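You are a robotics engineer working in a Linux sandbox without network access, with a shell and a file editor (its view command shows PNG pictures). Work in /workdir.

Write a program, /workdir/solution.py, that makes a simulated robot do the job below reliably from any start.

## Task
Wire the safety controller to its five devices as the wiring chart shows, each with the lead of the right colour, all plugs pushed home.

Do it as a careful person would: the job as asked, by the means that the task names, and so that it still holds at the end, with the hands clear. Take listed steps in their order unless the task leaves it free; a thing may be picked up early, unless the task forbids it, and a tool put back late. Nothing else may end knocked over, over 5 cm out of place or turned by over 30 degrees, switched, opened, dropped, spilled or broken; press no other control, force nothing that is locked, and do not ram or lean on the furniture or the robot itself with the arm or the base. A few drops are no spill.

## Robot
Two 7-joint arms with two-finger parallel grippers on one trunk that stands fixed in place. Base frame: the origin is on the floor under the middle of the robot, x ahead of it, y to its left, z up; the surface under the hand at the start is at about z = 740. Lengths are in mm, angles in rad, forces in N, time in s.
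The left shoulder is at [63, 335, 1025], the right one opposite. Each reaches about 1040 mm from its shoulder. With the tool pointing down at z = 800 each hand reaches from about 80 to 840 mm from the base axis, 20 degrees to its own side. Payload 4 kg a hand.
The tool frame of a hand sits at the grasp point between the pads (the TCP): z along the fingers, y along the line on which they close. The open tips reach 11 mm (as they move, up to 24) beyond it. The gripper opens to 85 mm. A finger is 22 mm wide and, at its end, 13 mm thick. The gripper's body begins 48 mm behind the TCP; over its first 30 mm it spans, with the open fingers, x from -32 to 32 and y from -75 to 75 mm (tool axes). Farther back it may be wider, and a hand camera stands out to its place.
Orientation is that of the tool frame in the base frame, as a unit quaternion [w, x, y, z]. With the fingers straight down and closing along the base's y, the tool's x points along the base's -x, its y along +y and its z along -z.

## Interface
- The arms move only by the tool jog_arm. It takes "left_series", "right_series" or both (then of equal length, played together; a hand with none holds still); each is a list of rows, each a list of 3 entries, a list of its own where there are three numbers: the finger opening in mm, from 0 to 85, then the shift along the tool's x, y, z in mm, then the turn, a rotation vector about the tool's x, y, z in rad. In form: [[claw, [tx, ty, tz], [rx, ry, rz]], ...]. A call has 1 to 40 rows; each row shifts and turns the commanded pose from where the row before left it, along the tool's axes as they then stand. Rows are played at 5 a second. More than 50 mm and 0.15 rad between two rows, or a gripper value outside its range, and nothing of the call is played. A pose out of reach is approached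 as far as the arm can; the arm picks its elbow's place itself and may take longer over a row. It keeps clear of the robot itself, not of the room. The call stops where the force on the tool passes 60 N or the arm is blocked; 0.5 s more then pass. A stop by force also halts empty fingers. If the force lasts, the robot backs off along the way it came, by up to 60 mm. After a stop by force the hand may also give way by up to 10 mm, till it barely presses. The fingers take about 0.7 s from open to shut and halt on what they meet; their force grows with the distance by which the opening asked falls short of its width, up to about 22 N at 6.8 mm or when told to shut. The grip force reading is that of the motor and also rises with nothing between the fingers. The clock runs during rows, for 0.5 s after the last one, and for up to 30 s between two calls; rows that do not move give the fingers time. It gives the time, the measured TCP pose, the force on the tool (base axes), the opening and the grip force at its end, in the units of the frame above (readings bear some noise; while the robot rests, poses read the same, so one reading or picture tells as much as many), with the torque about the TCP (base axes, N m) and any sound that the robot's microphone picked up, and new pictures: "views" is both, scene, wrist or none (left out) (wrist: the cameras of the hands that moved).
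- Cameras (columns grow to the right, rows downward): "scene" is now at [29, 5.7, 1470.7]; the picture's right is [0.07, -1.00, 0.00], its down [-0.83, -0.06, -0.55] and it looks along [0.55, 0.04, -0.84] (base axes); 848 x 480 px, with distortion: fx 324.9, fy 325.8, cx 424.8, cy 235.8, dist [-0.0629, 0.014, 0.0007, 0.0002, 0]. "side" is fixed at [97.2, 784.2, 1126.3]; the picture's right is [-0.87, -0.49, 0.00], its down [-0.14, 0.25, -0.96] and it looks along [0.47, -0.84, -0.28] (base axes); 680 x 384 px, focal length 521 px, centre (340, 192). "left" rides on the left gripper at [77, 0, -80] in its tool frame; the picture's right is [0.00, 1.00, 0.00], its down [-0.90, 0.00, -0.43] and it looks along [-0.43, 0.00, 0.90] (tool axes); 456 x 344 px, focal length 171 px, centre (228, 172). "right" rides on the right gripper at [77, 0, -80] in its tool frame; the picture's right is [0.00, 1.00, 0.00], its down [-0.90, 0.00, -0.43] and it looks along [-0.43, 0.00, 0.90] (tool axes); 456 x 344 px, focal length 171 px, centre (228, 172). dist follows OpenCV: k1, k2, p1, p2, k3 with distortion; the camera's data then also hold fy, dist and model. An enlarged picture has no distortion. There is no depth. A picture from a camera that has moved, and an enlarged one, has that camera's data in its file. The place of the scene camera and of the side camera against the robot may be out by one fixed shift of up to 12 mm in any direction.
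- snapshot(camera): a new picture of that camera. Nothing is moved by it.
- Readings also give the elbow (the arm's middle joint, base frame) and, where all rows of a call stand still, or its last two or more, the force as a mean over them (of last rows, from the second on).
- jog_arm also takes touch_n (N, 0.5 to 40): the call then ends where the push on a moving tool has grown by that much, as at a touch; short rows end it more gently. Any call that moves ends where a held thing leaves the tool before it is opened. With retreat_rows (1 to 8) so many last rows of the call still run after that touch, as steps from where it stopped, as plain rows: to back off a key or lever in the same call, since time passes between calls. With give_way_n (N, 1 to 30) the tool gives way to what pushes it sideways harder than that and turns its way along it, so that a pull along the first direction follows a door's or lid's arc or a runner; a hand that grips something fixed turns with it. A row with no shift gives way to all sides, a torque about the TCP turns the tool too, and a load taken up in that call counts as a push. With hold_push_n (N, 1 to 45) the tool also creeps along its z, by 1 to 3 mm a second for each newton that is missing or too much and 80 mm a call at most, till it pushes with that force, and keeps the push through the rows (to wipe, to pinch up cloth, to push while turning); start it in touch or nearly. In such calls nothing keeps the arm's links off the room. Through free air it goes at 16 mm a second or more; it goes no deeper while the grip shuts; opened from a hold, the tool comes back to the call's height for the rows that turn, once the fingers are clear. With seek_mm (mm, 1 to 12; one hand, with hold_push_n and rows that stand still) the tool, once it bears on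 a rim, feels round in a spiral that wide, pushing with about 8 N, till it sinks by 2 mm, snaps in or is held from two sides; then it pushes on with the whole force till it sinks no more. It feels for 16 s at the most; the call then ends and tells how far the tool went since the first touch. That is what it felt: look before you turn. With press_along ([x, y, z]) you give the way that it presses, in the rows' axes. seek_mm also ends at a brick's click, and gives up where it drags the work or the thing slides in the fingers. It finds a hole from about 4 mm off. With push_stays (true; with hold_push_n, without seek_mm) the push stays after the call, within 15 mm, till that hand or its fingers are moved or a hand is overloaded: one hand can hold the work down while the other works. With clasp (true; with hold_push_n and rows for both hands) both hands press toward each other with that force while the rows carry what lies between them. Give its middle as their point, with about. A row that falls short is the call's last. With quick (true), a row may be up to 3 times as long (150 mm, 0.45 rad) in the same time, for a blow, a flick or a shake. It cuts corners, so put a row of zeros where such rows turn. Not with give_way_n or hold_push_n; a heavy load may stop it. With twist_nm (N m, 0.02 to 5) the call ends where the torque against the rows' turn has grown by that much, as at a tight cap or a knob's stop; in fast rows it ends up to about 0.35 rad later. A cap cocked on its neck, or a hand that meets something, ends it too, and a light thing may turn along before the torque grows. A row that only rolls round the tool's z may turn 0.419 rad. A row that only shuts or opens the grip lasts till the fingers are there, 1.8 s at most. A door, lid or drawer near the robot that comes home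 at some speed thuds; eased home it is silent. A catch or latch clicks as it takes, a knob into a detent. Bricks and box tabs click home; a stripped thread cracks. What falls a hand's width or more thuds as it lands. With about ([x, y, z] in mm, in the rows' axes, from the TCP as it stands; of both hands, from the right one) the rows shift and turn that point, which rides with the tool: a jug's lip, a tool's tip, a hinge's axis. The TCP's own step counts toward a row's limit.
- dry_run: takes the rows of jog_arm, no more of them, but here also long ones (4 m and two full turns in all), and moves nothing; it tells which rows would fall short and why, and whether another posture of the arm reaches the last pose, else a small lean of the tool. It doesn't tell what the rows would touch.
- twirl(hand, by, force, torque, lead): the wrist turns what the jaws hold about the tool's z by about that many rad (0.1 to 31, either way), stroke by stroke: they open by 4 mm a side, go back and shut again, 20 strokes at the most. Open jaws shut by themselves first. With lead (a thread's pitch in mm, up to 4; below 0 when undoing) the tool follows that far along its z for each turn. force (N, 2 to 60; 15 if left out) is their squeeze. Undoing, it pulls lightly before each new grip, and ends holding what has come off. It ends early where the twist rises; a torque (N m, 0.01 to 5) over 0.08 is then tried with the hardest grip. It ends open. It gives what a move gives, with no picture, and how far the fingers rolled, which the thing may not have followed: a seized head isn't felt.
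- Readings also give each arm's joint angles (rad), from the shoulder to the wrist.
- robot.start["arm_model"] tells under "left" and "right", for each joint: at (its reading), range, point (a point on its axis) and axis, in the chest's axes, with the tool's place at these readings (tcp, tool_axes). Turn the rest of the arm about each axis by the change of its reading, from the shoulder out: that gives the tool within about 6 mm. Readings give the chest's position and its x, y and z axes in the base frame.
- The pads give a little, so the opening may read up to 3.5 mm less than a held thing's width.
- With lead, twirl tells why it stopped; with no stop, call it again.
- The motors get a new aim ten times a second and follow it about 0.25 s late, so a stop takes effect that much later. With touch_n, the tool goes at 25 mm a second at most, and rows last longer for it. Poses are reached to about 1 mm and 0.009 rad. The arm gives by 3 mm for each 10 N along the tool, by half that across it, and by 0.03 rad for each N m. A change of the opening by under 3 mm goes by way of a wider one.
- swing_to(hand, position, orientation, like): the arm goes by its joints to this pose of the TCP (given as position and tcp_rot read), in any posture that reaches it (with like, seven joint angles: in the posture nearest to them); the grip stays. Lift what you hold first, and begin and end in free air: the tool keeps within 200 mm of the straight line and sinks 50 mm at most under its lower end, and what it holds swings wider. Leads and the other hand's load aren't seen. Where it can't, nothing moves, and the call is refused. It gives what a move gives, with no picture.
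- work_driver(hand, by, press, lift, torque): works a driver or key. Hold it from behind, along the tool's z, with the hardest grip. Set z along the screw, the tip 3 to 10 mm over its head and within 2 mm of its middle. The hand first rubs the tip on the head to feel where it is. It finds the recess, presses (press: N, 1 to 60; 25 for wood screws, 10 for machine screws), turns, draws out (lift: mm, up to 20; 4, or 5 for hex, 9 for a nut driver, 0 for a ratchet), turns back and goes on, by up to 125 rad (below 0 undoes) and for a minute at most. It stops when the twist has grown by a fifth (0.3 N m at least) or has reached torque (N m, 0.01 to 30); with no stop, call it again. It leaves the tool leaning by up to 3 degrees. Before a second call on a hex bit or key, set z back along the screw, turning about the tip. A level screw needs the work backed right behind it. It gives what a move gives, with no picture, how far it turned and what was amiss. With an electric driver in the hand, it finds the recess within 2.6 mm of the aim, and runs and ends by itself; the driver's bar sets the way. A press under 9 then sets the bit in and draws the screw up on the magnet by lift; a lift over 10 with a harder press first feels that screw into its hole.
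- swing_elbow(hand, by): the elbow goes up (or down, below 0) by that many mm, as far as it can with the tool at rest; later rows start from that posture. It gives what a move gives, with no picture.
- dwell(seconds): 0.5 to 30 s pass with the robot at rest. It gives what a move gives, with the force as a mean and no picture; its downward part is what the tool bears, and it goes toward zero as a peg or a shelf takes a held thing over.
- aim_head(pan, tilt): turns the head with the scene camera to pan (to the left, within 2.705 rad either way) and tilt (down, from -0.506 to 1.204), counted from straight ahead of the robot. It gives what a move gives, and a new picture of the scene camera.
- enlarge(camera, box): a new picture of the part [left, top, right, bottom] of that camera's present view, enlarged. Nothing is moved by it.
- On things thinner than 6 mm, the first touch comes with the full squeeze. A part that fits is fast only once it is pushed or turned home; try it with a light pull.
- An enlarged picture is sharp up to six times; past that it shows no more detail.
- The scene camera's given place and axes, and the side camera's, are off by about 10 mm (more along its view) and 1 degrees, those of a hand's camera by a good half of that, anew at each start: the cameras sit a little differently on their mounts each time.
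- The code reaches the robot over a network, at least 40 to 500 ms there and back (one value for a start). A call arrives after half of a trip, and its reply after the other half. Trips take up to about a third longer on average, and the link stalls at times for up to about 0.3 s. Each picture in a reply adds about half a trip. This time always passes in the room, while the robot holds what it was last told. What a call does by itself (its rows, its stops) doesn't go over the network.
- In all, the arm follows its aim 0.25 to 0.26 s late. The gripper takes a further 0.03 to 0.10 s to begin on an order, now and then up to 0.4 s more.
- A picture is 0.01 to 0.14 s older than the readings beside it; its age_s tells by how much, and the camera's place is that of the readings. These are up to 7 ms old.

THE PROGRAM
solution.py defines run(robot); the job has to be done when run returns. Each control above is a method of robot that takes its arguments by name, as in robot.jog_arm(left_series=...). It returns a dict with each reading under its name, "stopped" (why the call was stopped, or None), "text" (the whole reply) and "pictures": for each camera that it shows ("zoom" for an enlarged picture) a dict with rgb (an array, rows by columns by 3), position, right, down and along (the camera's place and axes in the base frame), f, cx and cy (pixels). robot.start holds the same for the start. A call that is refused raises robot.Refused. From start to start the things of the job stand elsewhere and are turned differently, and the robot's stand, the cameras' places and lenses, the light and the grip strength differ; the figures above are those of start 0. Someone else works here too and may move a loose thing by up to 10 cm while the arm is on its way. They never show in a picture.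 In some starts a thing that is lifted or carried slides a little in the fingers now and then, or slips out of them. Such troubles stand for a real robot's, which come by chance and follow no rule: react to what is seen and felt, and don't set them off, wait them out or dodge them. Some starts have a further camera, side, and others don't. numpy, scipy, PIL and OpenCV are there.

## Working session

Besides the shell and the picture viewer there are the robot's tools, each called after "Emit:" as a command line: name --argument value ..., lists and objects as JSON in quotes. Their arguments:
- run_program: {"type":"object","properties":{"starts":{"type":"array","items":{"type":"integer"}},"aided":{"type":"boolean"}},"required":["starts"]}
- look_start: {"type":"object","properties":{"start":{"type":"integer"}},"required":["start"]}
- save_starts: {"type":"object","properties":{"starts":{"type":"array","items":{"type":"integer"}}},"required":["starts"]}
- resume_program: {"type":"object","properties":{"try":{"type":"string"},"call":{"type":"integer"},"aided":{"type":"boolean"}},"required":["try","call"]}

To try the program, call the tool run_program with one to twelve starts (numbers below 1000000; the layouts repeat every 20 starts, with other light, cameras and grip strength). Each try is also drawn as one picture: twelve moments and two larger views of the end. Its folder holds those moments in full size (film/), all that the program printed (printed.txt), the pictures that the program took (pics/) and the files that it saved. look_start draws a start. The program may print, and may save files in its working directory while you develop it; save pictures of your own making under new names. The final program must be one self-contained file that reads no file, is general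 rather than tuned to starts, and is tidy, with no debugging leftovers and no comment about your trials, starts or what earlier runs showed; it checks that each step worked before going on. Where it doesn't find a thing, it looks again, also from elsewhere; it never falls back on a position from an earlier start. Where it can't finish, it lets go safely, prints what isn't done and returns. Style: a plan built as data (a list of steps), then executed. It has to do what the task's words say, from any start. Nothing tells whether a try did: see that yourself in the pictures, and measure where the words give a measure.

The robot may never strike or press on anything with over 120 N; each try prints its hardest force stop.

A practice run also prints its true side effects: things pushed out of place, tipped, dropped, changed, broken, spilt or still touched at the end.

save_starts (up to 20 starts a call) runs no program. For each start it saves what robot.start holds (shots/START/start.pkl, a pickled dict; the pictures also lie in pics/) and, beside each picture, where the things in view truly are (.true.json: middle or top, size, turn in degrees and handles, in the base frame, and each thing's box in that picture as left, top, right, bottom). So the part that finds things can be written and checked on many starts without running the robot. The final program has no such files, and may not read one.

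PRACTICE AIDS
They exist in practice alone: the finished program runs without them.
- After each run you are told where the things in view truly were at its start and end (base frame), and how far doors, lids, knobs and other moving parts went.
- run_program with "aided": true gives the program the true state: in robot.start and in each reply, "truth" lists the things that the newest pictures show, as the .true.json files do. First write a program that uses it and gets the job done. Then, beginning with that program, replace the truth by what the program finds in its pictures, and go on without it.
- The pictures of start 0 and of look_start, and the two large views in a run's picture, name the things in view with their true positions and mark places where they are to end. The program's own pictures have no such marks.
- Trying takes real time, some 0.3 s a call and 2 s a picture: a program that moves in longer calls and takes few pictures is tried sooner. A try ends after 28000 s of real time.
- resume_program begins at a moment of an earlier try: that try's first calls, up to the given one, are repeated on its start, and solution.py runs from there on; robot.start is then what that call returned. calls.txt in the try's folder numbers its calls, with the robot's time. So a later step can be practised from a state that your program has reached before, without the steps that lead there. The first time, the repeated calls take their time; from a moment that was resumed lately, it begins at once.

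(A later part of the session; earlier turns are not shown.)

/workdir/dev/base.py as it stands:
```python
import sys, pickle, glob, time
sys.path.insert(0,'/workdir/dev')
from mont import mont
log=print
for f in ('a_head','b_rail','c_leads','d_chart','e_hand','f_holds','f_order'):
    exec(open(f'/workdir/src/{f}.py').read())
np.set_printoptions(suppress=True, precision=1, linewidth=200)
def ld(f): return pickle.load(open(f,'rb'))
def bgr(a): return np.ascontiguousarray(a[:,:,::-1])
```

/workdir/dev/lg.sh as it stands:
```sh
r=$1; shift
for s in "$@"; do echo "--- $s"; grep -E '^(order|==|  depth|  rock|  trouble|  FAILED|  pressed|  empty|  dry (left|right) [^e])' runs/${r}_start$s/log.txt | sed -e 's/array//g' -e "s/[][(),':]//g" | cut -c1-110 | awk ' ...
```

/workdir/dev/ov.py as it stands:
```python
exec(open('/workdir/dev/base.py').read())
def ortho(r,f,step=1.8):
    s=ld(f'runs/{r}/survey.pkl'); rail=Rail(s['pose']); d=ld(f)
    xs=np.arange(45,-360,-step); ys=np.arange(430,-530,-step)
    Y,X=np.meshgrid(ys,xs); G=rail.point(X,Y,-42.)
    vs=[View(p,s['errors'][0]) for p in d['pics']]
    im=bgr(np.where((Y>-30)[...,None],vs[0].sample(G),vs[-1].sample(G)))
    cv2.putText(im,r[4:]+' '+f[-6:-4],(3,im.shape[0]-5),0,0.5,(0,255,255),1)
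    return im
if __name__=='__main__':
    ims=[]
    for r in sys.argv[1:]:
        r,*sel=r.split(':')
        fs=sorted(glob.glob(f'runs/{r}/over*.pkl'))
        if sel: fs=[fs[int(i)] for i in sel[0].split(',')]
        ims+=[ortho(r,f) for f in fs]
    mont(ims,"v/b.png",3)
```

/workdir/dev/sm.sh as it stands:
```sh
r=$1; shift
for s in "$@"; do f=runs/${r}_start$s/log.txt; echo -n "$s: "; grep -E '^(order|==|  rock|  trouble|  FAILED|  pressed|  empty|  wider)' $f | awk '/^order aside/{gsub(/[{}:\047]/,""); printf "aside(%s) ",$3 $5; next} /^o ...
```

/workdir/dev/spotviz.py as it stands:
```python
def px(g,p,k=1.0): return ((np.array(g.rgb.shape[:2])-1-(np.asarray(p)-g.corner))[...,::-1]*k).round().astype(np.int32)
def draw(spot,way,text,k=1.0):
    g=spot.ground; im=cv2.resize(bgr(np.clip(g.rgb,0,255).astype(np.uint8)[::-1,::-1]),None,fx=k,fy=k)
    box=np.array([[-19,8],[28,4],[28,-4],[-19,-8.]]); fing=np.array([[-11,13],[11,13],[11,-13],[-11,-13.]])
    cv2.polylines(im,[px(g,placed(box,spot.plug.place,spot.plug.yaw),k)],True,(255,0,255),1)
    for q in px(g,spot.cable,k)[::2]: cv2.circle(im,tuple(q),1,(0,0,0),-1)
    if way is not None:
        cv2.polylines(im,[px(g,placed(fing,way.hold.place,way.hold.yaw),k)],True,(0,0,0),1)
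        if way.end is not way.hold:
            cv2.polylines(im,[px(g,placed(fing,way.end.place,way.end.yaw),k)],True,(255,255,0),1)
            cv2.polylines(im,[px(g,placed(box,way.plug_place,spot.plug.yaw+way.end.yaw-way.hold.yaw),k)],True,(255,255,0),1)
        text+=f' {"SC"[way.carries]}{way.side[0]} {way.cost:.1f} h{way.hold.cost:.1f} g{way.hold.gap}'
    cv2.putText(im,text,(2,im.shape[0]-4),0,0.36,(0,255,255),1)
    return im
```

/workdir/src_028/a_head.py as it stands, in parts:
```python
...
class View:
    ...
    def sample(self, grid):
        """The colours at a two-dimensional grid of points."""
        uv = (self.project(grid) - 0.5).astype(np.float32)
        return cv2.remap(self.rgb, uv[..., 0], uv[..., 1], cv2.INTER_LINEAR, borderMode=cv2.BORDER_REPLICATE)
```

Emit:
run_program --starts '[126,146,121,125,129,133,134,135,136,137,138,139]'

```text
start 126: the program ran to its end; ended at 1332 s after 528 calls; force stops 0; side effects: none; picture: runs/028_start126/film.png
truly, at the start (base frame, mm): red lead middle [489.0, 92.0, 744.0]; red plug middle [586.0, 174.0, 748.0], turned -70.0 degrees; red plug middle [617.0, 121.0, 748.0], turned -60.0 degrees; yellow lead middle [518.0, -95.0, 743.0]; yellow plug middle [643.0, -60.0, 748.0], turned -88.0 degrees; yellow plug middle [645.0, -120.0, 748.0], turned -88.0 degrees; green lead middle [361.0, -305.0, 740.0]; green plug middle [486.0, -291.0, 748.0], turned -98.0 degrees; green plug middle [484.0, -351.0, 748.0], turned -97.0 degrees; blue lead middle [459.0, 51.0, 743.0]; blue plug middle [589.0, 50.0, 748.0], turned -102.0 degrees; blue plug middle [575.0, -8.0, 748.0], turned -104.0 degrees; white lead middle [397.0, -225.0, 743.0]; white plug middle [519.0, -174.0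, 748.0], turned -80.0 degrees; white plug middle [523.0, -234.0, 748.0], turned -84.0 degrees
truly, at the end (base frame, mm): red lead middle [569.0, 11.0, 771.0]; red plug middle [677.0, 84.0, 790.0], turned -88.0 degrees; red plug middle [677.0, 3.0, 790.0], turned -92.0 degrees; yellow lead middle [565.0, 52.0, 766.0]; yellow plug middle [677.0, 165.0, 790.0], turned -90.0 degrees; yellow plug middle [677.0, -34.0, 791.0], turned -90.0 degrees; green lead middle [568.0, -190.0, 766.0]; green plug middle [677.0, -70.0, 791.0], turned -90.0 degrees; green plug middle [677.0, -305.0, 791.0], turned -90.0 degrees; blue lead middle [569.0, -125.0, 767.0]; blue plug middle [676.0, -106.0, 790.0], turned -90.0 degrees; blue plug middle [677.0, -225.0, 790.0], turned -91.0 degrees; white lead middle [582.0, -249.0, 766.0]; white plug middle [677.0, -142.0, 790.0], turned -89.0 degrees; white plug middle [677.0, -385.0, 790.0], turned -90.0 degrees
yellow 0 the plug slipped out of the fingers
yellow 3 the fingers closed to 0.0 mm
yellow 3 the fingers closed to 0.0 mm
yellow 3 something is in the way at the socket
All five leads are wired and their plugs are home.
1332.1

start 146: the program ran to its end; ended at 1222 s after 431 calls; force stops 0; side effects: none; picture: runs/028_start146/film.png
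truly, at the start (base frame, mm): red lead middle [489.0, 92.0, 744.0]; red plug middle [586.0, 174.0, 748.0], turned -70.0 degrees; red plug middle [617.0, 122.0, 748.0], turned -60.0 degrees; yellow lead middle [518.0, -95.0, 743.0]; yellow plug middle [643.0, -60.0, 748.0], turned -88.0 degrees; yellow plug middle [645.0, -120.0, 748.0], turned -88.0 degrees; green lead middle [361.0, -305.0, 740.0]; green plug middle [486.0, -291.0, 748.0], turned -98.0 degrees; green plug middle [485.0, -350.0, 748.0], turned -97.0 degrees; blue lead middle [459.0, 51.0, 743.0]; blue plug middle [589.0, 50.0, 748.0], turned -102.0 degrees; blue plug middle [575.0, -7.0, 748.0], turned -104.0 degrees; white lead middle [397.0, -225.0, 743.0]; white plug middle [519.0, -174.0, 748.0], turned -80.0 degrees; white plug middle [523.0, -233.0, 748.0], turned -84.0 degrees
truly, at the end (base frame, mm): red lead middle [569.0, 10.0, 768.0]; red plug middle [677.0, 85.0, 790.0], turned -89.0 degrees; red plug middle [677.0, 3.0, 789.0], turned -91.0 degrees; yellow lead middle [566.0, 56.0, 765.0]; yellow plug middle [677.0, 165.0, 790.0], turned -90.0 degrees; yellow plug middle [677.0, -34.0, 791.0], turned -90.0 degrees; green lead middle [587.0, -212.0, 787.0]; green plug middle [677.0, -70.0, 790.0], turned -89.0 degrees; green plug middle [677.0, -304.0, 790.0], turned -91.0 degrees; blue lead middle [568.0, -125.0, 767.0]; blue plug middle [677.0, -105.0, 790.0], turned -91.0 degrees; blue plug middle [677.0, -224.0, 790.0], turned -91.0 degrees; white lead middle [609.0, -259.0, 795.0]; white plug middle [677.0, -384.0, 790.0], turned 89.0 degrees; white plug middle [677.0, -143.0, 790.0], turned 59.0 degrees
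yellow 3 the fingers closed to 0.1 mm
green 8 a finger landed on something
All five leads are wired and their plugs are home.
1221.0

start 121: the program ran to its end; ended at 752 s after 269 calls; force stops 0; side effects: none; picture: runs/028_start121/film.png
truly, at the start (base frame, mm): red lead middle [341.0, 176.0, 744.0]; red plug middle [455.0, 244.0, 748.0], turned -68.0 degrees; red plug middle [469.0, 182.0, 748.0], turned -75.0 degrees; yellow lead middle [372.0, 18.0, 743.0]; yellow plug middle [504.0, 14.0, 748.0], turned -103.0 degrees; yellow plug middle [483.0, -42.0, 748.0], turned -106.0 degrees; green lead middle [345.0, -271.0, 743.0]; green plug middle [459.0, -209.0, 748.0], turned -75.0 degrees; green plug middle [474.0, -266.0, 748.0], turned -75.0 degrees; blue lead middle [331.0, 104.0, 745.0]; blue plug middle [473.0, 122.0, 748.0], turned -89.0 degrees; blue plug middle [437.0, 79.0, 748.0], turned -80.0 degrees; white lead middle [355.0, -132.0, 743.0]; white plug middle [479.0, -91.0, 748.0], turned -85.0 degrees; white plug middle [484.0, -151.0, 748.0], turned -85.0 degrees; wiring chart middle [756.0, -10.0, 913.0], turned -90.0 degrees
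truly, at the end (base frame, mm): red lead middle [472.0, 118.0, 768.0]; red plug middle [577.0, 185.0, 790.0], turned -90.0 degrees; red plug middle [577.0, 102.0, 790.0], turned -90.0 degrees; yellow lead middle [487.0, 129.0, 773.0]; yellow plug middle [577.0, 265.0, 790.0], turned -90.0 degrees; yellow plug middle [577.0, 66.0, 791.0], turned -141.0 degrees; green lead middle [468.0, -86.0, 767.0]; green plug middle [577.0, 30.0, 791.0], turned -90.0 degrees; green plug middle [577.0, -205.0, 791.0], turned -90.0 degrees; blue lead middle [474.0, -19.0, 767.0]; blue plug middle [577.0, -6.0, 789.0], turned -90.0 degrees; blue plug middle [577.0, -125.0, 790.0], turned -90.0 degrees; white lead middle [469.0, -162.0, 767.0]; white plug middle [577.0, -42.0, 791.0], turned -90.0 degrees; white plug middle [577.0, -285.0, 791.0], turned -90.0 degrees
All five leads are wired and their plugs are home.
751.4

start 125: the program ran to its end; ended at 847 s after 294 calls; force stops 0; side effects: none; picture: runs/028_start125/film.png
truly, at the start (base frame, mm): red lead middle [400.0, 156.0, 743.0]; red plug middle [529.0, 177.0, 748.0], turned -94.0 degrees; red plug middle [524.0, 117.0, 748.0], turned -94.0 degrees; yellow lead middle [371.0, -85.0, 744.0]; yellow plug middle [502.0, -88.0, 748.0], turned -106.0 degrees; yellow plug middle [485.0, -147.0, 748.0], turned -101.0 degrees; green lead middle [269.0, -308.0, 742.0]; green plug middle [398.0, -292.0, 748.0], turned -96.0 degrees; green plug middle [391.0, -352.0, 748.0], turned -96.0 degrees; blue lead middle [330.0, -54.0, 743.0]; blue plug middle [421.0, 20.0, 748.0], turned -79.0 degrees; blue plug middle [472.0, -39.0, 748.0], turned -70.0 degrees; white lead middle [411.0, -229.0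, 743.0]; white plug middle [537.0, -197.0, 748.0], turned -89.0 degrees; white plug middle [538.0, -257.0, 748.0], turned -89.0 degrees
truly, at the end (base frame, mm): red lead middle [454.0, 44.0, 764.0]; red plug middle [577.0, 85.0, 790.0], turned -90.0 degrees; red plug middle [577.0, 2.0, 790.0], turned -90.0 degrees; yellow lead middle [464.0, 51.0, 768.0]; yellow plug middle [577.0, 165.0, 790.0], turned -90.0 degrees; yellow plug middle [576.0, -34.0, 791.0], turned -90.0 degrees; green lead middle [468.0, -186.0, 767.0]; green plug middle [577.0, -70.0, 790.0], turned -90.0 degrees; green plug middle [577.0, -305.0, 791.0], turned -90.0 degrees; blue lead middle [482.0, -110.0, 770.0]; blue plug middle [577.0, -106.0, 790.0], turned -90.0 degrees; blue plug middle [577.0, -225.0, 790.0], turned -90.0 degrees; white lead middle [469.0, -262.0, 767.0]; white plug middle [577.0, -142.0, 791.0], turned -90.0 degrees; white plug middle [577.0, -385.0, 791.0], turned -90.0 degrees
yellow 3 something is in the way at the socket
All five leads are wired and their plugs are home.
845.8

start 129: the program ran to its end; ended at 763 s after 287 calls; force stops 0; side effects: none; picture: runs/028_start129/film.png
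truly, at the start (base frame, mm): red lead middle [368.0, 216.0, 743.0]; red plug middle [490.0, 259.0, 748.0], turned -84.0 degrees; red plug middle [497.0, 200.0, 748.0], turned -84.0 degrees; yellow lead middle [414.0, -43.0, 743.0]; yellow plug middle [518.0, 33.0, 748.0], turned -67.0 degrees; yellow plug middle [541.0, -22.0, 748.0], turned -67.0 degrees; green lead middle [371.0, -299.0, 743.0]; green plug middle [485.0, -238.0, 748.0], turned -76.0 degrees; green plug middle [500.0, -296.0, 748.0], turned -76.0 degrees; blue lead middle [383.0, 133.0, 743.0]; blue plug middle [512.0, 150.0, 748.0], turned -96.0 degrees; blue plug middle [506.0, 90.0, 748.0], turned -96.0 degrees; white lead middle [317.0, -141.0, 743.0]; white plug middle [439.0, -95.0, 748.0], turned -83.0 degrees; white plug middle [446.0, -154.0, 748.0], turned -83.0 degrees; wiring chart middle [755.0, -25.0, 913.0], turned -91.0 degrees
truly, at the end (base frame, mm): red lead middle [454.0, 146.0, 766.0]; red plug middle [577.0, 185.0, 791.0], turned -90.0 degrees; red plug middle [577.0, 102.0, 790.0], turned -90.0 degrees; yellow lead middle [461.0, 165.0, 770.0]; yellow plug middle [577.0, 265.0, 791.0], turned -90.0 degrees; yellow plug middle [577.0, 66.0, 791.0], turned -90.0 degrees; green lead middle [467.0, -86.0, 769.0]; green plug middle [577.0, 30.0, 791.0], turned -90.0 degrees; green plug middle [577.0, -205.0, 791.0], turned -90.0 degrees; blue lead middle [456.0, -64.0, 764.0]; blue plug middle [577.0, -5.0, 790.0], turned -91.0 degrees; blue plug middle [577.0, -125.0, 790.0], turned -90.0 degrees; white lead middle [468.0, -163.0, 769.0]; white plug middle [577.0, -42.0, 790.0], turned -90.0 degrees; white plug middle [577.0, -285.0, 791.0], turned -90.0 degrees
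All five leads are wired and their plugs are home.
763.1

start 133: the program ran to its end; ended at 788 s after 284 calls; force stops 0; side effects: none; picture: runs/028_start133/film.png
truly, at the start (base frame, mm): red lead middle [432.0, 269.0, 743.0]; red plug middle [560.0, 251.0, 748.0], turned -111.0 degrees; red plug middle [538.0, 195.0, 748.0], turned -111.0 degrees; yellow lead middle [477.0, 12.0, 743.0]; yellow plug middle [605.0, 19.0, 748.0], turned -96.0 degrees; yellow plug middle [598.0, -39.0, 748.0], turned -100.0 degrees; green lead middle [446.0, -240.0, 743.0]; green plug middle [576.0, -244.0, 748.0], turned -105.0 degrees; green plug middle [560.0, -302.0, 748.0], turned -105.0 degrees; blue lead middle [508.0, 71.0, 745.0]; blue plug middle [624.0, 133.0, 748.0], turned -72.0 degrees; blue plug middle [634.0, 77.0, 748.0], turned -76.0 degrees; white lead middle [513.0, -128.0, 743.0]; white plug middle [637.0, -90.0, 748.0], turned -86.0 degrees; white plug middle [641.0, -150.0, 748.0], turned -86.0 degrees
truly, at the end (base frame, mm): red lead middle [554.0, 146.0, 766.0]; red plug middle [677.0, 185.0, 791.0], turned -90.0 degrees; red plug middle [677.0, 102.0, 790.0], turned -90.0 degrees; yellow lead middle [561.0, 166.0, 770.0]; yellow plug middle [677.0, 265.0, 791.0], turned -90.0 degrees; yellow plug middle [677.0, 66.0, 791.0], turned -90.0 degrees; green lead middle [566.0, -86.0, 770.0]; green plug middle [677.0, 30.0, 791.0], turned -90.0 degrees; green plug middle [677.0, -205.0, 791.0], turned -90.0 degrees; blue lead middle [555.0, -66.0, 765.0]; blue plug middle [677.0, -6.0, 791.0], turned -90.0 degrees; blue plug middle [677.0, -125.0, 790.0], turned -90.0 degrees; white lead middle [568.0, -162.0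, 769.0]; white plug middle [677.0, -42.0, 790.0], turned -89.0 degrees; white plug middle [677.0, -285.0, 790.0], turned -90.0 degrees
All five leads are wired and their plugs are home.
787.5

start 134: the program ran to its end; ended at 901 s after 288 calls; force stops 0; side effects: none; picture: runs/028_start134/film.png
truly, at the start (base frame, mm): red lead middle [390.0, 380.0, 743.0]; red plug middle [515.0, 415.0, 748.0], turned -88.0 degrees; red plug middle [518.0, 355.0, 748.0], turned -88.0 degrees; yellow lead middle [373.0, 49.0, 743.0]; yellow plug middle [486.0, 113.0, 748.0], turned -74.0 degrees; yellow plug middle [503.0, 56.0, 748.0], turned -79.0 degrees; green lead middle [416.0, -167.0, 743.0]; green plug middle [542.0, -135.0, 748.0], turned -89.0 degrees; green plug middle [543.0, -195.0, 748.0], turned -89.0 degrees; blue lead middle [370.0, 211.0, 743.0]; blue plug middle [498.0, 231.0, 748.0], turned -94.0 degrees; blue plug middle [494.0, 171.0, 748.0], turned -94.0 degrees; white lead middle [353.0, -2.0, 745.0]; white plug middle [505.0, -28.0, 748.0], turned -105.0 degrees; white plug middle [427.0, -62.0, 748.0], turned -91.0 degrees; wiring chart middle [756.0, 90.0, 913.0], turned -90.0 degrees
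truly, at the end (base frame, mm): red lead middle [454.0, 248.0, 766.0]; red plug middle [577.0, 285.0, 791.0], turned -90.0 degrees; red plug middle [577.0, 202.0, 791.0], turned -91.0 degrees; yellow lead middle [461.0, 264.0, 770.0]; yellow plug middle [577.0, 365.0, 791.0], turned -90.0 degrees; yellow plug middle [577.0, 166.0, 791.0], turned -90.0 degrees; green lead middle [468.0, 13.0, 766.0]; green plug middle [577.0, 130.0, 790.0], turned -90.0 degrees; green plug middle [577.0, -105.0, 791.0], turned -90.0 degrees; blue lead middle [455.0, 35.0, 765.0]; blue plug middle [577.0, 94.0, 790.0], turned -90.0 degrees; blue plug middle [577.0, -25.0, 790.0], turned -90.0 degrees; white lead middle [469.0, -62.0, 768.0]; white plug middle [577.0, 58.0, 791.0], turned -90.0 degrees; white plug middle [577.0, -185.0, 791.0], turned -90.0 degrees
All five leads are wired and their plugs are home.
899.4

start 135: the program ran to its end; ended at 1436 s after 552 calls; force stops 0; side effects: none; picture: runs/028_start135/film.png
truly, at the start (base frame, mm): red lead middle [438.0, 325.0, 743.0]; red plug middle [562.0, 365.0, 748.0], turned -85.0 degrees; red plug middle [567.0, 305.0, 748.0], turned -85.0 degrees; yellow lead middle [401.0, 68.0, 744.0]; yellow plug middle [535.0, 72.0, 748.0], turned -97.0 degrees; yellow plug middle [515.0, 19.0, 748.0], turned -99.0 degrees; green lead middle [323.0, -153.0, 742.0]; green plug middle [453.0, -149.0, 748.0], turned -102.0 degrees; green plug middle [440.0, -208.0, 748.0], turned -102.0 degrees; blue lead middle [408.0, 84.0, 744.0]; blue plug middle [490.0, 185.0, 748.0], turned -56.0 degrees; blue plug middle [526.0, 137.0, 748.0], turned -52.0 degrees; white lead middle [362.0, -25.0, 743.0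]; white plug middle [492.0, -23.0, 748.0], turned -103.0 degrees; white plug middle [479.0, -81.0, 748.0], turned -103.0 degrees
truly, at the end (base frame, mm): red lead middle [504.0, 192.0, 765.0]; red plug middle [627.0, 235.0, 790.0], turned -90.0 degrees; red plug middle [627.0, 152.0, 791.0], turned -90.0 degrees; yellow lead middle [566.0, 159.0, 783.0]; yellow plug middle [627.0, 315.0, 791.0], turned -88.0 degrees; yellow plug middle [627.0, 116.0, 790.0], turned -90.0 degrees; green lead middle [517.0, -35.0, 767.0]; green plug middle [627.0, 80.0, 790.0], turned -90.0 degrees; green plug middle [627.0, -155.0, 790.0], turned -90.0 degrees; blue lead middle [508.0, -5.0, 760.0]; blue plug middle [627.0, 44.0, 790.0], turned -89.0 degrees; blue plug middle [626.0, -75.0, 789.0], turned -89.0 degrees; white lead middle [561.0, -61.0, 786.0]; white plug middle [626.0, 9.0, 790.0], turned -92.0 degrees; white plug middle [627.0, -234.0, 790.0], turned -93.0 degrees
yellow 0 the fingers closed to 5.0 mm
yellow 0 a finger landed on something
yellow 0 the lead caught on something
yellow 0 the lead caught on something
yellow 0 a finger landed on something
yellow 0 the fingers closed to 4.2 mm
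yellow 0 a finger landed on something
yellow 3 a finger landed on something
yellow 3 the fingers closed to 0.0 mm
All five leads are wired and their plugs are home.
1435.1

start 136: the program ran to its end; ended at 800 s after 295 calls; force stops 0; side effects: none; picture: runs/028_start136/film.png
truly, at the start (base frame, mm): red lead middle [459.0, 211.0, 743.0]; red plug middle [583.0, 252.0, 748.0], turned -85.0 degrees; red plug middle [588.0, 193.0, 748.0], turned -85.0 degrees; yellow lead middle [422.0, -57.0, 746.0]; yellow plug middle [533.0, -8.0, 748.0], turned -84.0 degrees; yellow plug middle [560.0, -66.0, 748.0], turned -89.0 degrees; green lead middle [454.0, -285.0, 743.0]; green plug middle [582.0, -263.0, 748.0], turned -94.0 degrees; green plug middle [578.0, -323.0, 748.0], turned -94.0 degrees; blue lead middle [414.0, 89.0, 743.0]; blue plug middle [543.0, 109.0, 748.0], turned -94.0 degrees; blue plug middle [538.0, 49.0, 748.0], turned -94.0 degrees; white lead middle [425.0, -79.0, 743.0]; white plug middle [553.0, -118.0, 748.0], turned -117.0 degrees; white plug middle [517.0, -166.0, 748.0], turned -118.0 degrees; wiring chart middle [804.0, 27.0, 913.0], turned -90.0 degrees
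truly, at the end (base frame, mm): red lead middle [504.0, 148.0, 766.0]; red plug middle [627.0, 185.0, 791.0], turned -90.0 degrees; red plug middle [627.0, 102.0, 790.0], turned -90.0 degrees; yellow lead middle [511.0, 167.0, 771.0]; yellow plug middle [627.0, 265.0, 791.0], turned -90.0 degrees; yellow plug middle [627.0, 66.0, 791.0], turned -90.0 degrees; green lead middle [517.0, -86.0, 770.0]; green plug middle [627.0, 30.0, 791.0], turned -90.0 degrees; green plug middle [627.0, -205.0, 791.0], turned -90.0 degrees; blue lead middle [506.0, -64.0, 765.0]; blue plug middle [627.0, -6.0, 790.0], turned -90.0 degrees; blue plug middle [627.0, -125.0, 790.0], turned -90.0 degrees; white lead middle [518.0, -163.0, 769.0]; white plug middle [627.0, -42.0, 791.0], turned -90.0 degrees; white plug middle [627.0, -285.0, 791.0], turned -90.0 degrees
All five leads are wired and their plugs are home.
799.5

start 137: the program ran to its end; ended at 824 s after 312 calls; force stops 0; side effects: none; picture: runs/028_start137/film.png
truly, at the start (base frame, mm): red lead middle [359.0, 238.0, 743.0]; red plug middle [481.0, 287.0, 748.0], turned -80.0 degrees; red plug middle [487.0, 228.0, 748.0], turned -86.0 degrees; yellow lead middle [359.0, -16.0, 743.0]; yellow plug middle [471.0, 52.0, 748.0], turned -74.0 degrees; yellow plug middle [487.0, -6.0, 748.0], turned -69.0 degrees; green lead middle [367.0, -298.0, 743.0]; green plug middle [458.0, -205.0, 748.0], turned -58.0 degrees; green plug middle [490.0, -256.0, 748.0], turned -58.0 degrees; blue lead middle [356.0, 155.0, 743.0]; blue plug middle [484.0, 171.0, 748.0], turned -94.0 degrees; blue plug middle [478.0, 114.0, 748.0], turned -102.0 degrees; white lead middle [277.0, -43.0, 744.0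]; white plug middle [403.0, -11.0, 748.0], turned -90.0 degrees; white plug middle [404.0, -76.0, 748.0], turned -92.0 degrees; wiring chart middle [711.0, 99.0, 913.0], turned -90.0 degrees
truly, at the end (base frame, mm): red lead middle [404.0, 196.0, 766.0]; red plug middle [527.0, 235.0, 791.0], turned -90.0 degrees; red plug middle [527.0, 152.0, 790.0], turned -90.0 degrees; yellow lead middle [411.0, 216.0, 770.0]; yellow plug middle [527.0, 315.0, 791.0], turned -90.0 degrees; yellow plug middle [527.0, 116.0, 791.0], turned -90.0 degrees; green lead middle [417.0, -37.0, 768.0]; green plug middle [527.0, 80.0, 790.0], turned -90.0 degrees; green plug middle [527.0, -155.0, 791.0], turned -90.0 degrees; blue lead middle [407.0, -22.0, 762.0]; blue plug middle [527.0, 44.0, 789.0], turned -88.0 degrees; blue plug middle [527.0, -75.0, 790.0], turned -90.0 degrees; white lead middle [419.0, -109.0, 769.0]; white plug middle [527.0, 8.0, 791.0], turned -89.0 degrees; white plug middle [527.0, -235.0, 791.0], turned -90.0 degrees
All five leads are wired and their plugs are home.
823.9

start 138: the program ran to its end; ended at 788 s after 282 calls; force stops 0; side effects: none; picture: runs/028_start138/film.png
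truly, at the start (base frame, mm): red lead middle [364.0, 313.0, 743.0]; red plug middle [493.0, 328.0, 748.0], turned -97.0 degrees; red plug middle [486.0, 268.0, 748.0], turned -97.0 degrees; yellow lead middle [288.0, 19.0, 743.0]; yellow plug middle [401.0, 81.0, 748.0], turned -75.0 degrees; yellow plug middle [417.0, 24.0, 748.0], turned -75.0 degrees; green lead middle [328.0, -206.0, 743.0]; green plug middle [457.0, -219.0, 748.0], turned -109.0 degrees; green plug middle [437.0, -275.0, 748.0], turned -109.0 degrees; blue lead middle [342.0, 198.0, 743.0]; blue plug middle [471.0, 186.0, 748.0], turned -109.0 degrees; blue plug middle [452.0, 129.0, 748.0], turned -109.0 degrees; white lead middle [346.0, -83.0, 743.0]; white plug middle [476.0, -75.0, 748.0], turned -100.0 degrees; white plug middle [466.0, -134.0, 748.0], turned -100.0 degrees; wiring chart middle [713.0, 46.0, 913.0], turned -90.0 degrees
truly, at the end (base frame, mm): red lead middle [404.0, 198.0, 765.0]; red plug middle [527.0, 235.0, 791.0], turned -90.0 degrees; red plug middle [527.0, 152.0, 790.0], turned -90.0 degrees; yellow lead middle [411.0, 216.0, 770.0]; yellow plug middle [527.0, 315.0, 791.0], turned -90.0 degrees; yellow plug middle [527.0, 116.0, 791.0], turned -90.0 degrees; green lead middle [417.0, -36.0, 770.0]; green plug middle [527.0, 80.0, 791.0], turned -90.0 degrees; green plug middle [527.0, -155.0, 791.0], turned -90.0 degrees; blue lead middle [406.0, -16.0, 765.0]; blue plug middle [527.0, 44.0, 791.0], turned -90.0 degrees; blue plug middle [527.0, -75.0, 790.0], turned -90.0 degrees; white lead middle [418.0, -112.0, 770.0]; white plug middle [527.0, 8.0, 791.0], turned -90.0 degrees; white plug middle [527.0, -235.0, 791.0], turned -90.0 degrees
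All five leads are wired and their plugs are home.
787.3

start 139: the program ran to its end; ended at 739 s after 269 calls; force stops 0; side effects: none; picture: runs/028_start139/film.png
truly, at the start (base frame, mm): red lead middle [350.0, 174.0, 745.0]; red plug middle [440.0, 259.0, 748.0], turned -62.0 degrees; red plug middle [480.0, 213.0, 748.0], turned -67.0 degrees; yellow lead middle [355.0, 17.0, 743.0]; yellow plug middle [484.0, 30.0, 748.0], turned -98.0 degrees; yellow plug middle [476.0, -30.0, 748.0], turned -98.0 degrees; green lead middle [331.0, -207.0, 743.0]; green plug middle [460.0, -208.0, 748.0], turned -104.0 degrees; green plug middle [446.0, -266.0, 748.0], turned -104.0 degrees; blue lead middle [362.0, 124.0, 743.0]; blue plug middle [487.0, 157.0, 748.0], turned -84.0 degrees; blue plug middle [489.0, 98.0, 748.0], turned -88.0 degrees; white lead middle [418.0, -124.0, 743.0]; white plug middle [545.0, -99.0, 748.0], turned -92.0 degrees; white plug middle [543.0, -159.0, 748.0], turned -92.0 degrees; wiring chart middle [762.0, 47.0, 913.0], turned -90.0 degrees
truly, at the end (base frame, mm): red lead middle [454.0, 146.0, 766.0]; red plug middle [577.0, 185.0, 791.0], turned -90.0 degrees; red plug middle [577.0, 102.0, 790.0], turned -90.0 degrees; yellow lead middle [461.0, 166.0, 770.0]; yellow plug middle [577.0, 265.0, 791.0], turned -90.0 degrees; yellow plug middle [577.0, 66.0, 790.0], turned -90.0 degrees; green lead middle [466.0, -86.0, 770.0]; green plug middle [577.0, 30.0, 790.0], turned -90.0 degrees; green plug middle [577.0, -205.0, 791.0], turned -90.0 degrees; blue lead middle [455.0, -68.0, 766.0]; blue plug middle [577.0, -6.0, 791.0], turned -90.0 degrees; blue plug middle [577.0, -125.0,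 791.0], turned -90.0 degrees; white lead middle [468.0, -161.0, 770.0]; white plug middle [577.0, -42.0, 791.0], turned -90.0 degrees; white plug middle [577.0, -285.0, 791.0], turned -90.0 degrees
All five leads are wired and their plugs are home.
738.4
```

```bash
cd /workdir; bash dev/sm.sh 028 126 146 121 125 129 133 134 135 136 137 138 139; bash dev/lg.sh 028 135 126 146 | cut -c1-200
```

```text
126: aside(white) wa wa | w6 w9~ w9 RRRb7 b5 r2~ r2~ r2 r1 y0~ y0 [plug_slipped] y0~ y0~ y0~ y0~ y0 y3~ [wider [-0.3 -0. 3.4]] [fingers_closed] y3~ [wider [-0.4 -0.3 3.6]] [fingers_closed] y3~ [wider [0.1 0.5 3.6]] y3~ [wider [-0.4 0.1 3.6]] y3 [is_in] y3 RRRg4 g8 |   gaps 0.0 0.0 -1.5 0.0 0.5 0.5 0.0 -0.5 0.0 1.5 10 snap 
146: aside(white) wa wa | b7 b5 r2~ r2~ r2 r1 y0~ y0 y3~ [fingers_closed] y3~ y3~ [wider [0.2 0.3 4.] y3 RRg4~ g4 g8~ [wider [-0.1 1.5 15.1]] [finger_landed] g8 w6~ w6 w9~ w9 RR|   gaps 1.0 0.5 0.0 0.0 0.5 0.0 0.0 -1.0 0.0 -1.0 10 snap 
121: aside(white) wa wa | b7 b5 r2 r1 y0 y3 g4 g8 w6 w9 |   gaps 0.0 0.0 0.0 0.5 1.5 1.0 -0.5 0.0 0.5 0.0 10 snap 
125: aside(white) wa wa | b7 b5 r2 r1 y0 y3 [is_in] y3 g4 g8 w6 w9 |   gaps 0.0 0.5 0.5 1.0 1.0 0.0 -1.0 -1.0 -0.5 1.5 10 snap 
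129: aside(white) wa wa | b7 b5 r2 r1 y0 y3~ y3 g4 g8 w6 w9 |   gaps 0.0 0.5 0.0 0.5 2.0 0.5 -1.5 0.0 -0.5 1.0 10 snap 
133: aside(white) wa wa | b7 b5~ b5 r2 r1 y0 y3 g4 g8 w6 w9 |   gaps -0.5 -0.5 0.0 0.5 1.0 0.0 -1.5 -0.5 -0.5 1.5 10 snap 
134: aside(white) wa wa | b7 b5 r2 r1 y0 y3 g4 g8~ g8 w6 w9 |   gaps 0.0 1.0 1.0 0.0 1.5 0.5 -1.5 0.0 -0.5 -0.5 10 snap 
135: aside(white) wa wa | b7 b5 r2 r1 y0~ y0 [fingers_closed] y0 [wider [0.9 0.7 9.9]] [finger_landed] y0~ [wider [ 0.8 -0.4] [lead_caught] y0~ [wider [-0.3 -0.4 4.2]] [lead_caught] y0~ [wider [-0. 0.8 17.1]] [finger_landed] y0 [fingers_closed] y0~ y0 [wider [-1.7 0.2 9.2]] [finger_landed] [FAILED plug the yellow] y3~ y3~ y3~ [wider [ 2.2 -0.3] [finger_landed] y3~ [wider [0.9 0.5 3.7]] [fingers_closed] y3~ y3 g4 g8 w6 w9 | y0~ [wider [-0.1 -0.7 3.4]] y0 |   gaps 0.0 1.0 0.5 0.5 2.5 1.0 0.0 0.5 -0.5 -2.0 10 snap 
136: aside(white) wa wa | b7 b5 r2 r1 y0~ y0~ y0 y3 g4 g8 w6 w9 |   gaps 0.0 0.5 0.0 1.0 1.5 0.0 -0.5 -0.5 -0.5 1.0 10 snap 
137: aside(white) wa wa | b7 b5~ b5 r2 r1 y0 y3~ y3 g4 g8~ g8 w6 w9 |   gaps -0.5 0.0 0.0 0.5 2.0 0.5 -1.5 0.0 0.0 1.5 10 snap 
138: aside(white) wa wa | b7 b5~ b5 r2 r1 y0 y3 g4 g8 w6 w9 |   gaps 0.0 0.0 0.0 0.5 1.0 0.0 -1.0 -0.5 -0.5 2.0 10 snap 
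139: aside(white) wa wa | b7 b5 r2 r1 y0 y3 g4 g8 w6 w9 |   gaps 1.0 1.5 0.5 1.0 2.0 0.0 -1.0 -1.0 -1.0 1.0 10 snap 
--- 135
 |order aside {white -395}
== white None -163. -162. -0.21 Carry r 0.0 plug 1.5 h160 
== white None -169. -156. 1.08 Carry r 1.5 plug 1.5 h160 |order b7 b5 r2 r1 y0 y3 g4 g8 w6 w9
== blue 7 -117. 57. 0.67 Carry l 0.1 plug 1.5 h120 +
== blue 5 -152. 99. 1.07 Carry l 0.0 plug 1.5 h160 +
== red 2 -76. 224. 0.08 Carry l 0.0 plug 1.5 h120 +
== red 1 -77. 282. 0.70 Carry l 0.0 plug 1.5 h160 +
== yellow 0 -156. -91. -0.33 Shift l 9.8 cable92 0.5 -10. -40. 0.00
== yellow 0 -175. -114. 2.81 Carry l 8.9 plug 1.5 h90 10. 20. -1.41 | trouble the fingers closed to 5.0 mm
== yellow 0 -71. -117. 0.14 Carry l 25.5 plug 6.5 h90 0. 30. 0.00 | trouble a finger landed on something
== yellow 0 -74. -136. -0.06 Shift l 21.6 cable90 0.5 -30. 40. 0.00 | trouble the lead caught on something
== yellow 0 -91. -156. -0.41 Shift l 35.1 cable53 0.5 -90. -40. 0.00 | trouble the lead caught on something
== yellow 0 -137. -140. 2.78 Shift r 41.4 cable42 0.5 -70. -120. -2.00 | trouble a finger landed on something
== yellow 0 -132. -134. -0.69 Carry l 27.4 plug 6.5 h90 -20. -30. 0.00 | trouble the fingers closed to 4.2 mm
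== yellow 0 -102. -166. -0.75 Shift r 33.1 cable122 0.5 -10. -20. 0.00
== yellow 0 -112. -170. -0.83 Carry l 25.4 plug 6.5 h90 | trouble a finger landed on something | FAILED plug the yellow lead into its device the plug could not be brought there
== yellow 3 -94. -161. -0.65 Shift l 30.6 cable172 0.5 0. 40. 0.00
== yellow 3 -116. -145. -0.91 Shift l 30.0 cable152 0.5 20. 40. 0.00
== yellow 3 -154. -136. -1.41 Shift r 22.8 nose 1.5 -90. -30. 0.00 | trouble a finger landed on something
== yellow 3 -165. -61. -1.38 Shift r 25.3 cable42 0.5 -100. 70. 0.00 | trouble the fingers closed to 0.0 mm
== yellow 3 -167. -142. -1.45 Shift r 14.2 nose 1.5 -100. 0. 0.00
== yellow 3 -259. -140. -1.93 Carry r 0.2 plug 1.5 h90 +
== green 4 -189. -230. -0.22 Carry l 0.0 plug 1.5 h120 +
== green 8 -192. -292. -1.43 Carry r 0.0 plug 1.5 h160 +
== white 6 -114. -396. -0.03 Carry r 0.0 plug 1.5 h120 +
== white 9 -123. -386. -1.25 Carry r 0.0 plug 1.5 h160 + |order y0
== yellow 0 -142. -135. -1.41 Shift r 25.2 plug 6.5 50. -50. 0.70
== yellow 0 -92. -182. -0.88 Carry l 3.6 plug 1.5 h90 20. 0. 0.88 + |order 

  gaps {1:0.0 2:1.0 3:0.0 4:1.5 5:0.5 6:-1.0 7:0.0 8:-0.5 9:-0.5}
  gaps {0:0.0 1:1.0 2:0.5 3:0.5 4:2.5 5:1.0 6:0.0 7:0.5 8:-0.5 9:-2.0}
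 10 heard: snap' 
--- 126
 |order aside {white -395}
== white None -169. -164. 0.11 Carry r 0.1 plug 1.5 h160 
== white None -111. -454. -0.51 Carry r 0.1 plug 1.5 h160 |order w6 w9 b7 b5 r2 r1 y0 y3 g4 g8
== white 6 -151. -155. 0.87 Carry r 0.7 plug 1.5 h120 +
== white 9 -116. -390. -1.17 Shift r 11.8 nose 1.5 40. -10. 1.17
== white 9 -83. -409. -0.94 Carry r 10.9 plug 6.5 h160 0. -20. 0.00 | depth 16.6 -0.5 4.7 False | rock 0.0 17.3 -0.6 5.4 False | rock 0.1 15.9 -0.8 2.3 False | rock 0.1 17.5 -0.5 -1.3 True
== blue 7 -116. 62. -0.25 Carry r 0.0 plug 1.5 h120 +
== blue 5 -85. 138. 0.69 Carry r 0.2 plug 6.5 h160 +
== red 2 -78. 178. 1.23 Shift l 3.9 cable42 0.5 -30. -20. 0.00
== red 2 -109. 158. 1.23 Shift l 6.4 cable42 0.5 0. -70. 0.00
== red 2 -112. 90. 1.29 Carry l 0.1 plug 1.5 h120 +
== red 1 -140. 156. 0.94 Carry l 0.0 plug 1.5 h160 +
== yellow 0 -49. 10. 0.05 Shift l 12.1 cable42 0.5 -10. -10. -0.05
== yellow 0 -58. -3. -0.04 Carry l 0.1 plug 1.5 h90 via309 | trouble the plug slipped out of the fingers
== yellow 0 -57. 11. 0.04 Shift l 27.7 cable43 0.5 10. 10. -0.04
== yellow 0 -47. 20. 0.01 Shift l 29.0 cable43 0.5 0. -30. -0.01
== yellow 0 -46. -11. -0.01 Shift l 32.5 cable43 0.5 0. 40. 0.01
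== yellow 0 -47. 29. -0.02 Shift l 36.6 cable102 0.5 -10. -10. 0.00
== yellow 0 -58. 29. 0.11 Carry l 1.7 plug 1.5 h90 via309 +
== yellow 3 -30. -55. -0.87 Shift l 16.4 cable92 0.5 -40. 70. 0.00 | trouble the fingers closed to 0.0 mm
== yellow 3 -30. -55. -0.68 Shift l 29.2 cable72 0.5 -40. 50. 0.68 | trouble the fingers closed to 0.0 mm
== yellow 3 -31. -56. -0.58 Shift l 41.4 cable72 0.5 -40. 80. 0.29
== yellow 3 -72. 28. -0.43 Shift l 21.2 cable122 0.5 -10. 20. 0.00
== yellow 3 -92. 31. -0.70 Carry r 1.4 plug 1.5 h90 | trouble something is in the way at the socket
== yellow 3 -83. 23. -0.65 Carry r 8.0 plug 1.5 h90 | depth 14. -0.4 4. False | rock 0.0 14.5 0.1 4.4 False | rock 0.1 14.4 0.1 1.5 False | rock 0.1 16.4 0.1 -1.9 True
== green 4 -92. -368. -1.05 Carry r 0.0 plug 1.5 h120 +
== green 8 -139. -325. -1.45 Carry r 0.0 plug 1.5 h90 + |order 

  gaps {0:0.0 1:0.0 2:-1.5 3:0.0 4:0.5 5:0.5 6:0.0 7:-0.5 8:0.0 9:1.5}
 10 heard: snap' 
--- 146
 |order aside {white -395}
== white None -170. -164. 0.11 Carry r 0.1 plug 1.5 h160 
== white None -150. -163. 0.95 Carry r 1.2 plug 1.5 h160 |order b7 b5 r2 r1 y0 y3 g4 g8 w6 w9
== blue 7 -117. 63. -0.25 Carry r 0.0 plug 1.5 h120 +
== blue 5 -86. 139. 0.65 Carry r 0.2 plug 6.5 h160 +
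== red 2 -79. 179. 1.25 Shift l 3.9 cable42 0.5 -30. -20. 0.00
== red 2 -110. 159. 1.33 Shift l 6.5 cable43 0.5 0. -70. 0.00
== red 2 -112. 90. 1.36 Carry l 0.1 plug 1.5 h120 +
== red 1 -141. 158. 1.03 Carry l 0.0 plug 1.5 h160 +
== yellow 0 -49. 10. 0.03 Shift l 11.0 cable43 0.5 -20. -10. -0.03
== yellow 0 -69. -1. 0.02 Carry l 0.1 plug 1.5 h90 via309 +
== yellow 3 -29. -43. -0.97 Shift l 26.6 cable112 0.5 0. -40. 0.00 | trouble the fingers closed to 0.1 mm
== yellow 3 -27. -43. -0.75 Shift l 16.1 cable82 0.5 -30. 50. 0.00
== yellow 3 -56. 6. -0.57 Shift l 18.7 cable52 0.5 -20. 30. 0.29
== yellow 3 -71. 44. -0.31 Carry r 0.3 plug 1.5 h90 | depth 12.1 -0.7 2.9 False | rock 0.0 13.2 -0.5 3.4 False | rock 0.1 15.5 -0.4 -0.1 True
== green 4 -123. -380. -0.38 Shift r 15.3 nose 1.5 20. 30. 0.00
== green 4 -105. -352. -0.18 Carry r 0.0 plug 1.5 h120 +
== green 8 -136. -342. -1.16 Shift r 22.1 nose 1.5 30. 20. 0.00 | trouble a finger landed on something
== green 8 -134. -341. -1.16 Carry r 18.4 plug 6.5 h160 +
== white 6 -155. -332. -2.39 Shift r 8.7 nose 1.5 0. 0. 1.20
== white 6 -168. -326. -2.10 Carry r 0.0 plug 1.5 h120 +
== white 9 -104. -245. -1.78 Shift r 7.6 nose 1.5 0. 10. 0.89
== white 9 -117. -238. -1.30 Carry r 0.0 plug 1.5 h90 | depth 12.9 -0.3 2.1 False | rock 0.0 14.4 -0.2 2.5 False | rock 0.1 15.7 -0.1 -0.6 True |order 

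  gaps {0:1.0 1:0.5 2:0.0 3:0.0 4:0.5 5:0.0 6:0.0 7:-1.0 8:0.0 9:-1.0}
 10 heard: snap' 
```

```bash
cd /workdir && grep -E 'kept|^==' runs/028_start135/log.txt | sed -e 's/  kept //' | cut -c1-14 | tr '\n' ';' | cut -c1-1500; python dev/ov.py 028_start135:0,2,4,6,7,8,9,10,11,12,14,-1
```

```text
over001;over002;near003;== white None ;over004;near005;== white None ;over006;over007;near008;== blue 7 [-11;over009;near010;== blue 5 [-15;over011;near012;== red 2 [-76.;over013;near014;== red 1 [-77.;over015;near016;== yellow 0 [-;near017;== yellow 0 [-;over018;near019;== yellow 0 [ ;over020;near021;== yellow 0 [ ;over022;near023;== yellow 0 [ ;over024;near025;== yellow 0 [-;over026;near027;== yellow 0 [-;over028;near029;== yellow 0 [-;near030;== yellow 0 [-;over031;near032;== yellow 3 [ ;near033;== yellow 3 [-;near034;== yellow 3 [-;over035;near036;near037;== yellow 3 [-;over038;near039;== yellow 3 [-;near040;== yellow 3 [-;over041;near042;== green 4 [-1;over043;near044;== green 8 [-1;over045;near046;near047;== white 6 [-1;over048;near049;== white 9 [-1;gap050;gap051;gap052;gap053;over054;over055;near056;== yellow 0 [-;near057;== yellow 0 [ ;gap058;gap059;gap060;gap061;over062;
```

View /workdir/v/b.png

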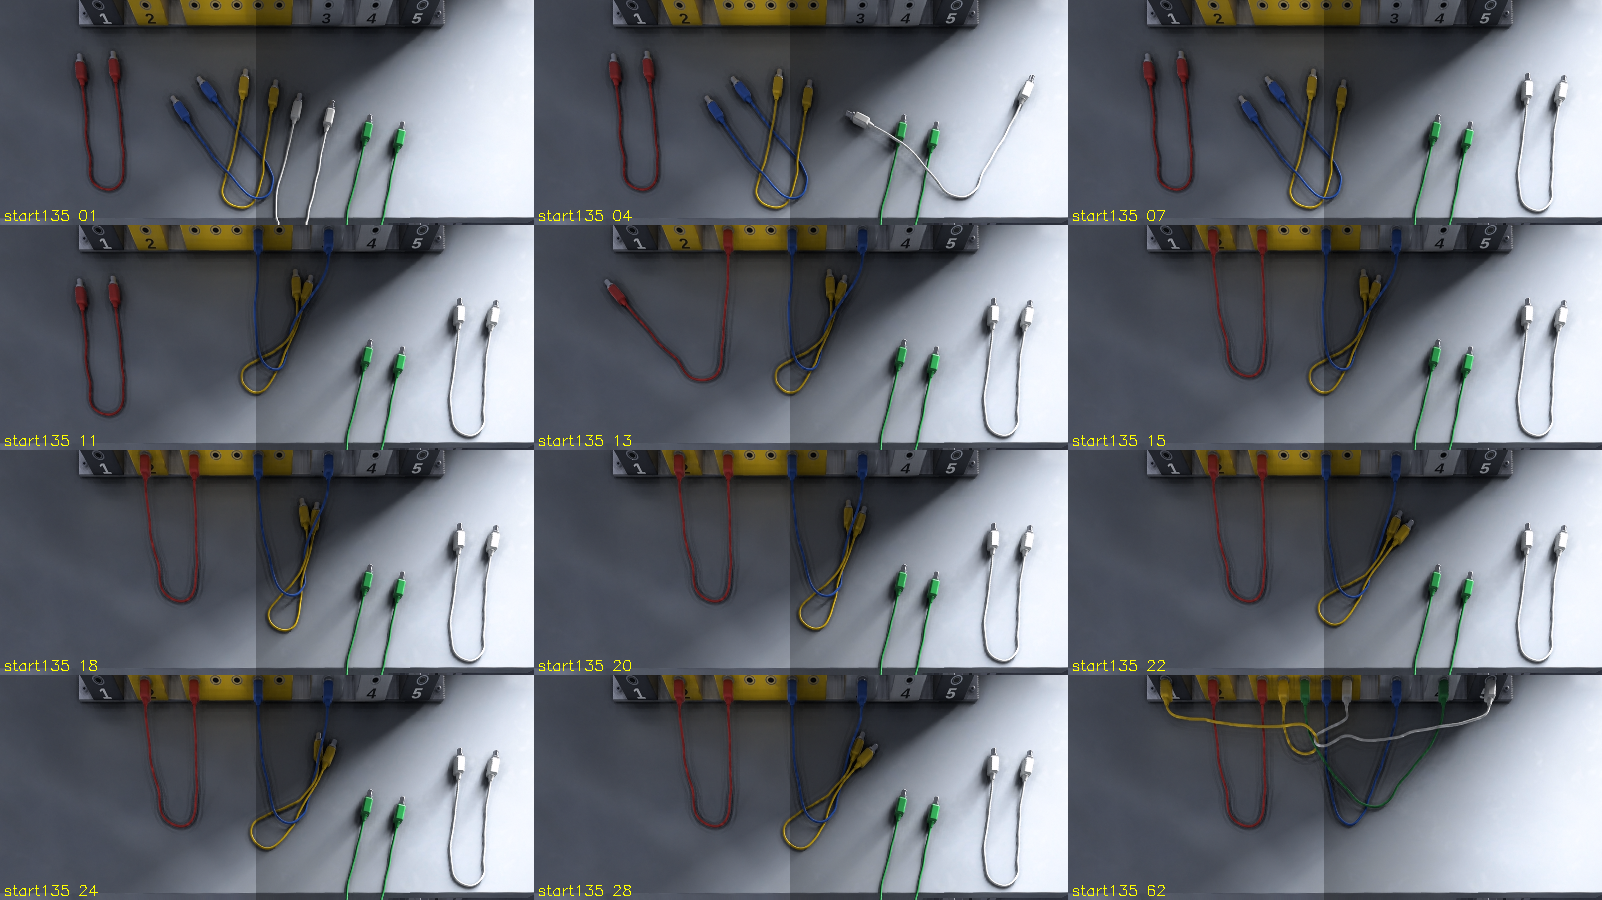

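```bash
cd /workdir && python dev/nv.py 028_start135:16,17,19,21,23,25,27,29,32,34,37,39; grep -E 'look' runs/028_start135/log.txt | sed -n '7,22p' | sed -e 's/array//g' -e 's/np.float64//g' -e 's/np.float32//g' | cut -c1-220
```

```text
[0.7 0.4 0.5 0.6 0.7 0.7 0.7 0.7 0.7 0.5 0.5 0.5]
  look left [-142.3  -95.1] [(([-156.3,  -90.6]), (-0.33), (0.44)), (([ -85.2, -109.7]), (-0.19), (0.4))]
  look left [-161.3 -110.6] [(([-143.4, -121.5]), (-0.18), (0.48)), (([-175.5, -114.3]), (2.81), (0.48))]
  look left [ -70.4 -116.6] [(([ -71., -117.]), (0.14), (0.71))]
  look left [ -72.2 -134. ] [(([ -74. , -135.5]), (-0.06), (0.82)), (([ -85.5, -156.9]), (-0.37), (0.74)), (([-127. , -135.5]), (-0.23), (0.55))]
  look left [ -90.8 -155.7] [(([-105.3, -170.7]), (-0.68), (0.77)), (([ -91.1, -156.1]), (-0.41), (0.73)), (([-135.6, -139.9]), (-0.51), (0.6))]
  look left [-136.3 -138.6] [(([ -99.2, -161.4]), (-0.4), (0.73)), (([-177.4, -119.1]), (2.59), (0.47)), (([ -88.3, -142.2]), (0.03), (0.41)), (([-136.9, -140.1]), (2.78), (0.38))]
  look left [-134.9 -129.9] [(([-132.4, -134.2]), (-0.69), (0.59)), (([ -99.2, -146.1]), (-0.48), (0.4))]
  look left [ -83.8 -151.5] [(([-102. , -166.2]), (-0.75), (0.75))]
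  look right [-107.  -176.2] [(([ -94. , -159.1]), (-0.65), (0.85)), (([-112.3, -170.5]), (-0.83), (0.84))]
  look right [ -98.9 -163.9] [(([-112.4, -170.5]), (-0.84), (0.81)), (([ -94.3, -161.3]), (-0.65), (0.75))]
  look left [ -94.3 -141.3] [(([-132.6, -159.4]), (-1.14), (0.85)), (([-116.1, -145. ]), (-0.91), (0.78)), (([-153.8, -106.4]), (-0.95), (0.63)), (([-186.1,  -58.3]), (2.06), (0.41))]
  look left [-106.1 -125. ] [(([-153.9, -135.7]), (-1.41), (0.7)), (([-162.5,  -69.6]), (-1.29), (0.58))]
  look right [-154.1 -134. ] [(([-164.5,  -55.8]), (1.65), (0.44)), (([-179.4,    5. ]), (1.81), (0.37))]
  look right [-164.5  -55.8] [(([-135.8, -136.8]), (-1.38), (0.68)), (([-179.9,    7.4]), (1.8), (0.51)), (([-165.5,  -60.7]), (-1.38), (0.48))]
  look right [-167.9 -140.7] [(([-142.8, -138.7]), (-1.2), (0.89)), (([-167.5, -141.8]), (-1.45), (0.85))]
  look right [-217.5 -141.8] [(([-258.9, -140.3]), (-1.93), (0.81)), (([-145.1, -143.7]), (-1.17), (0.8))]
```

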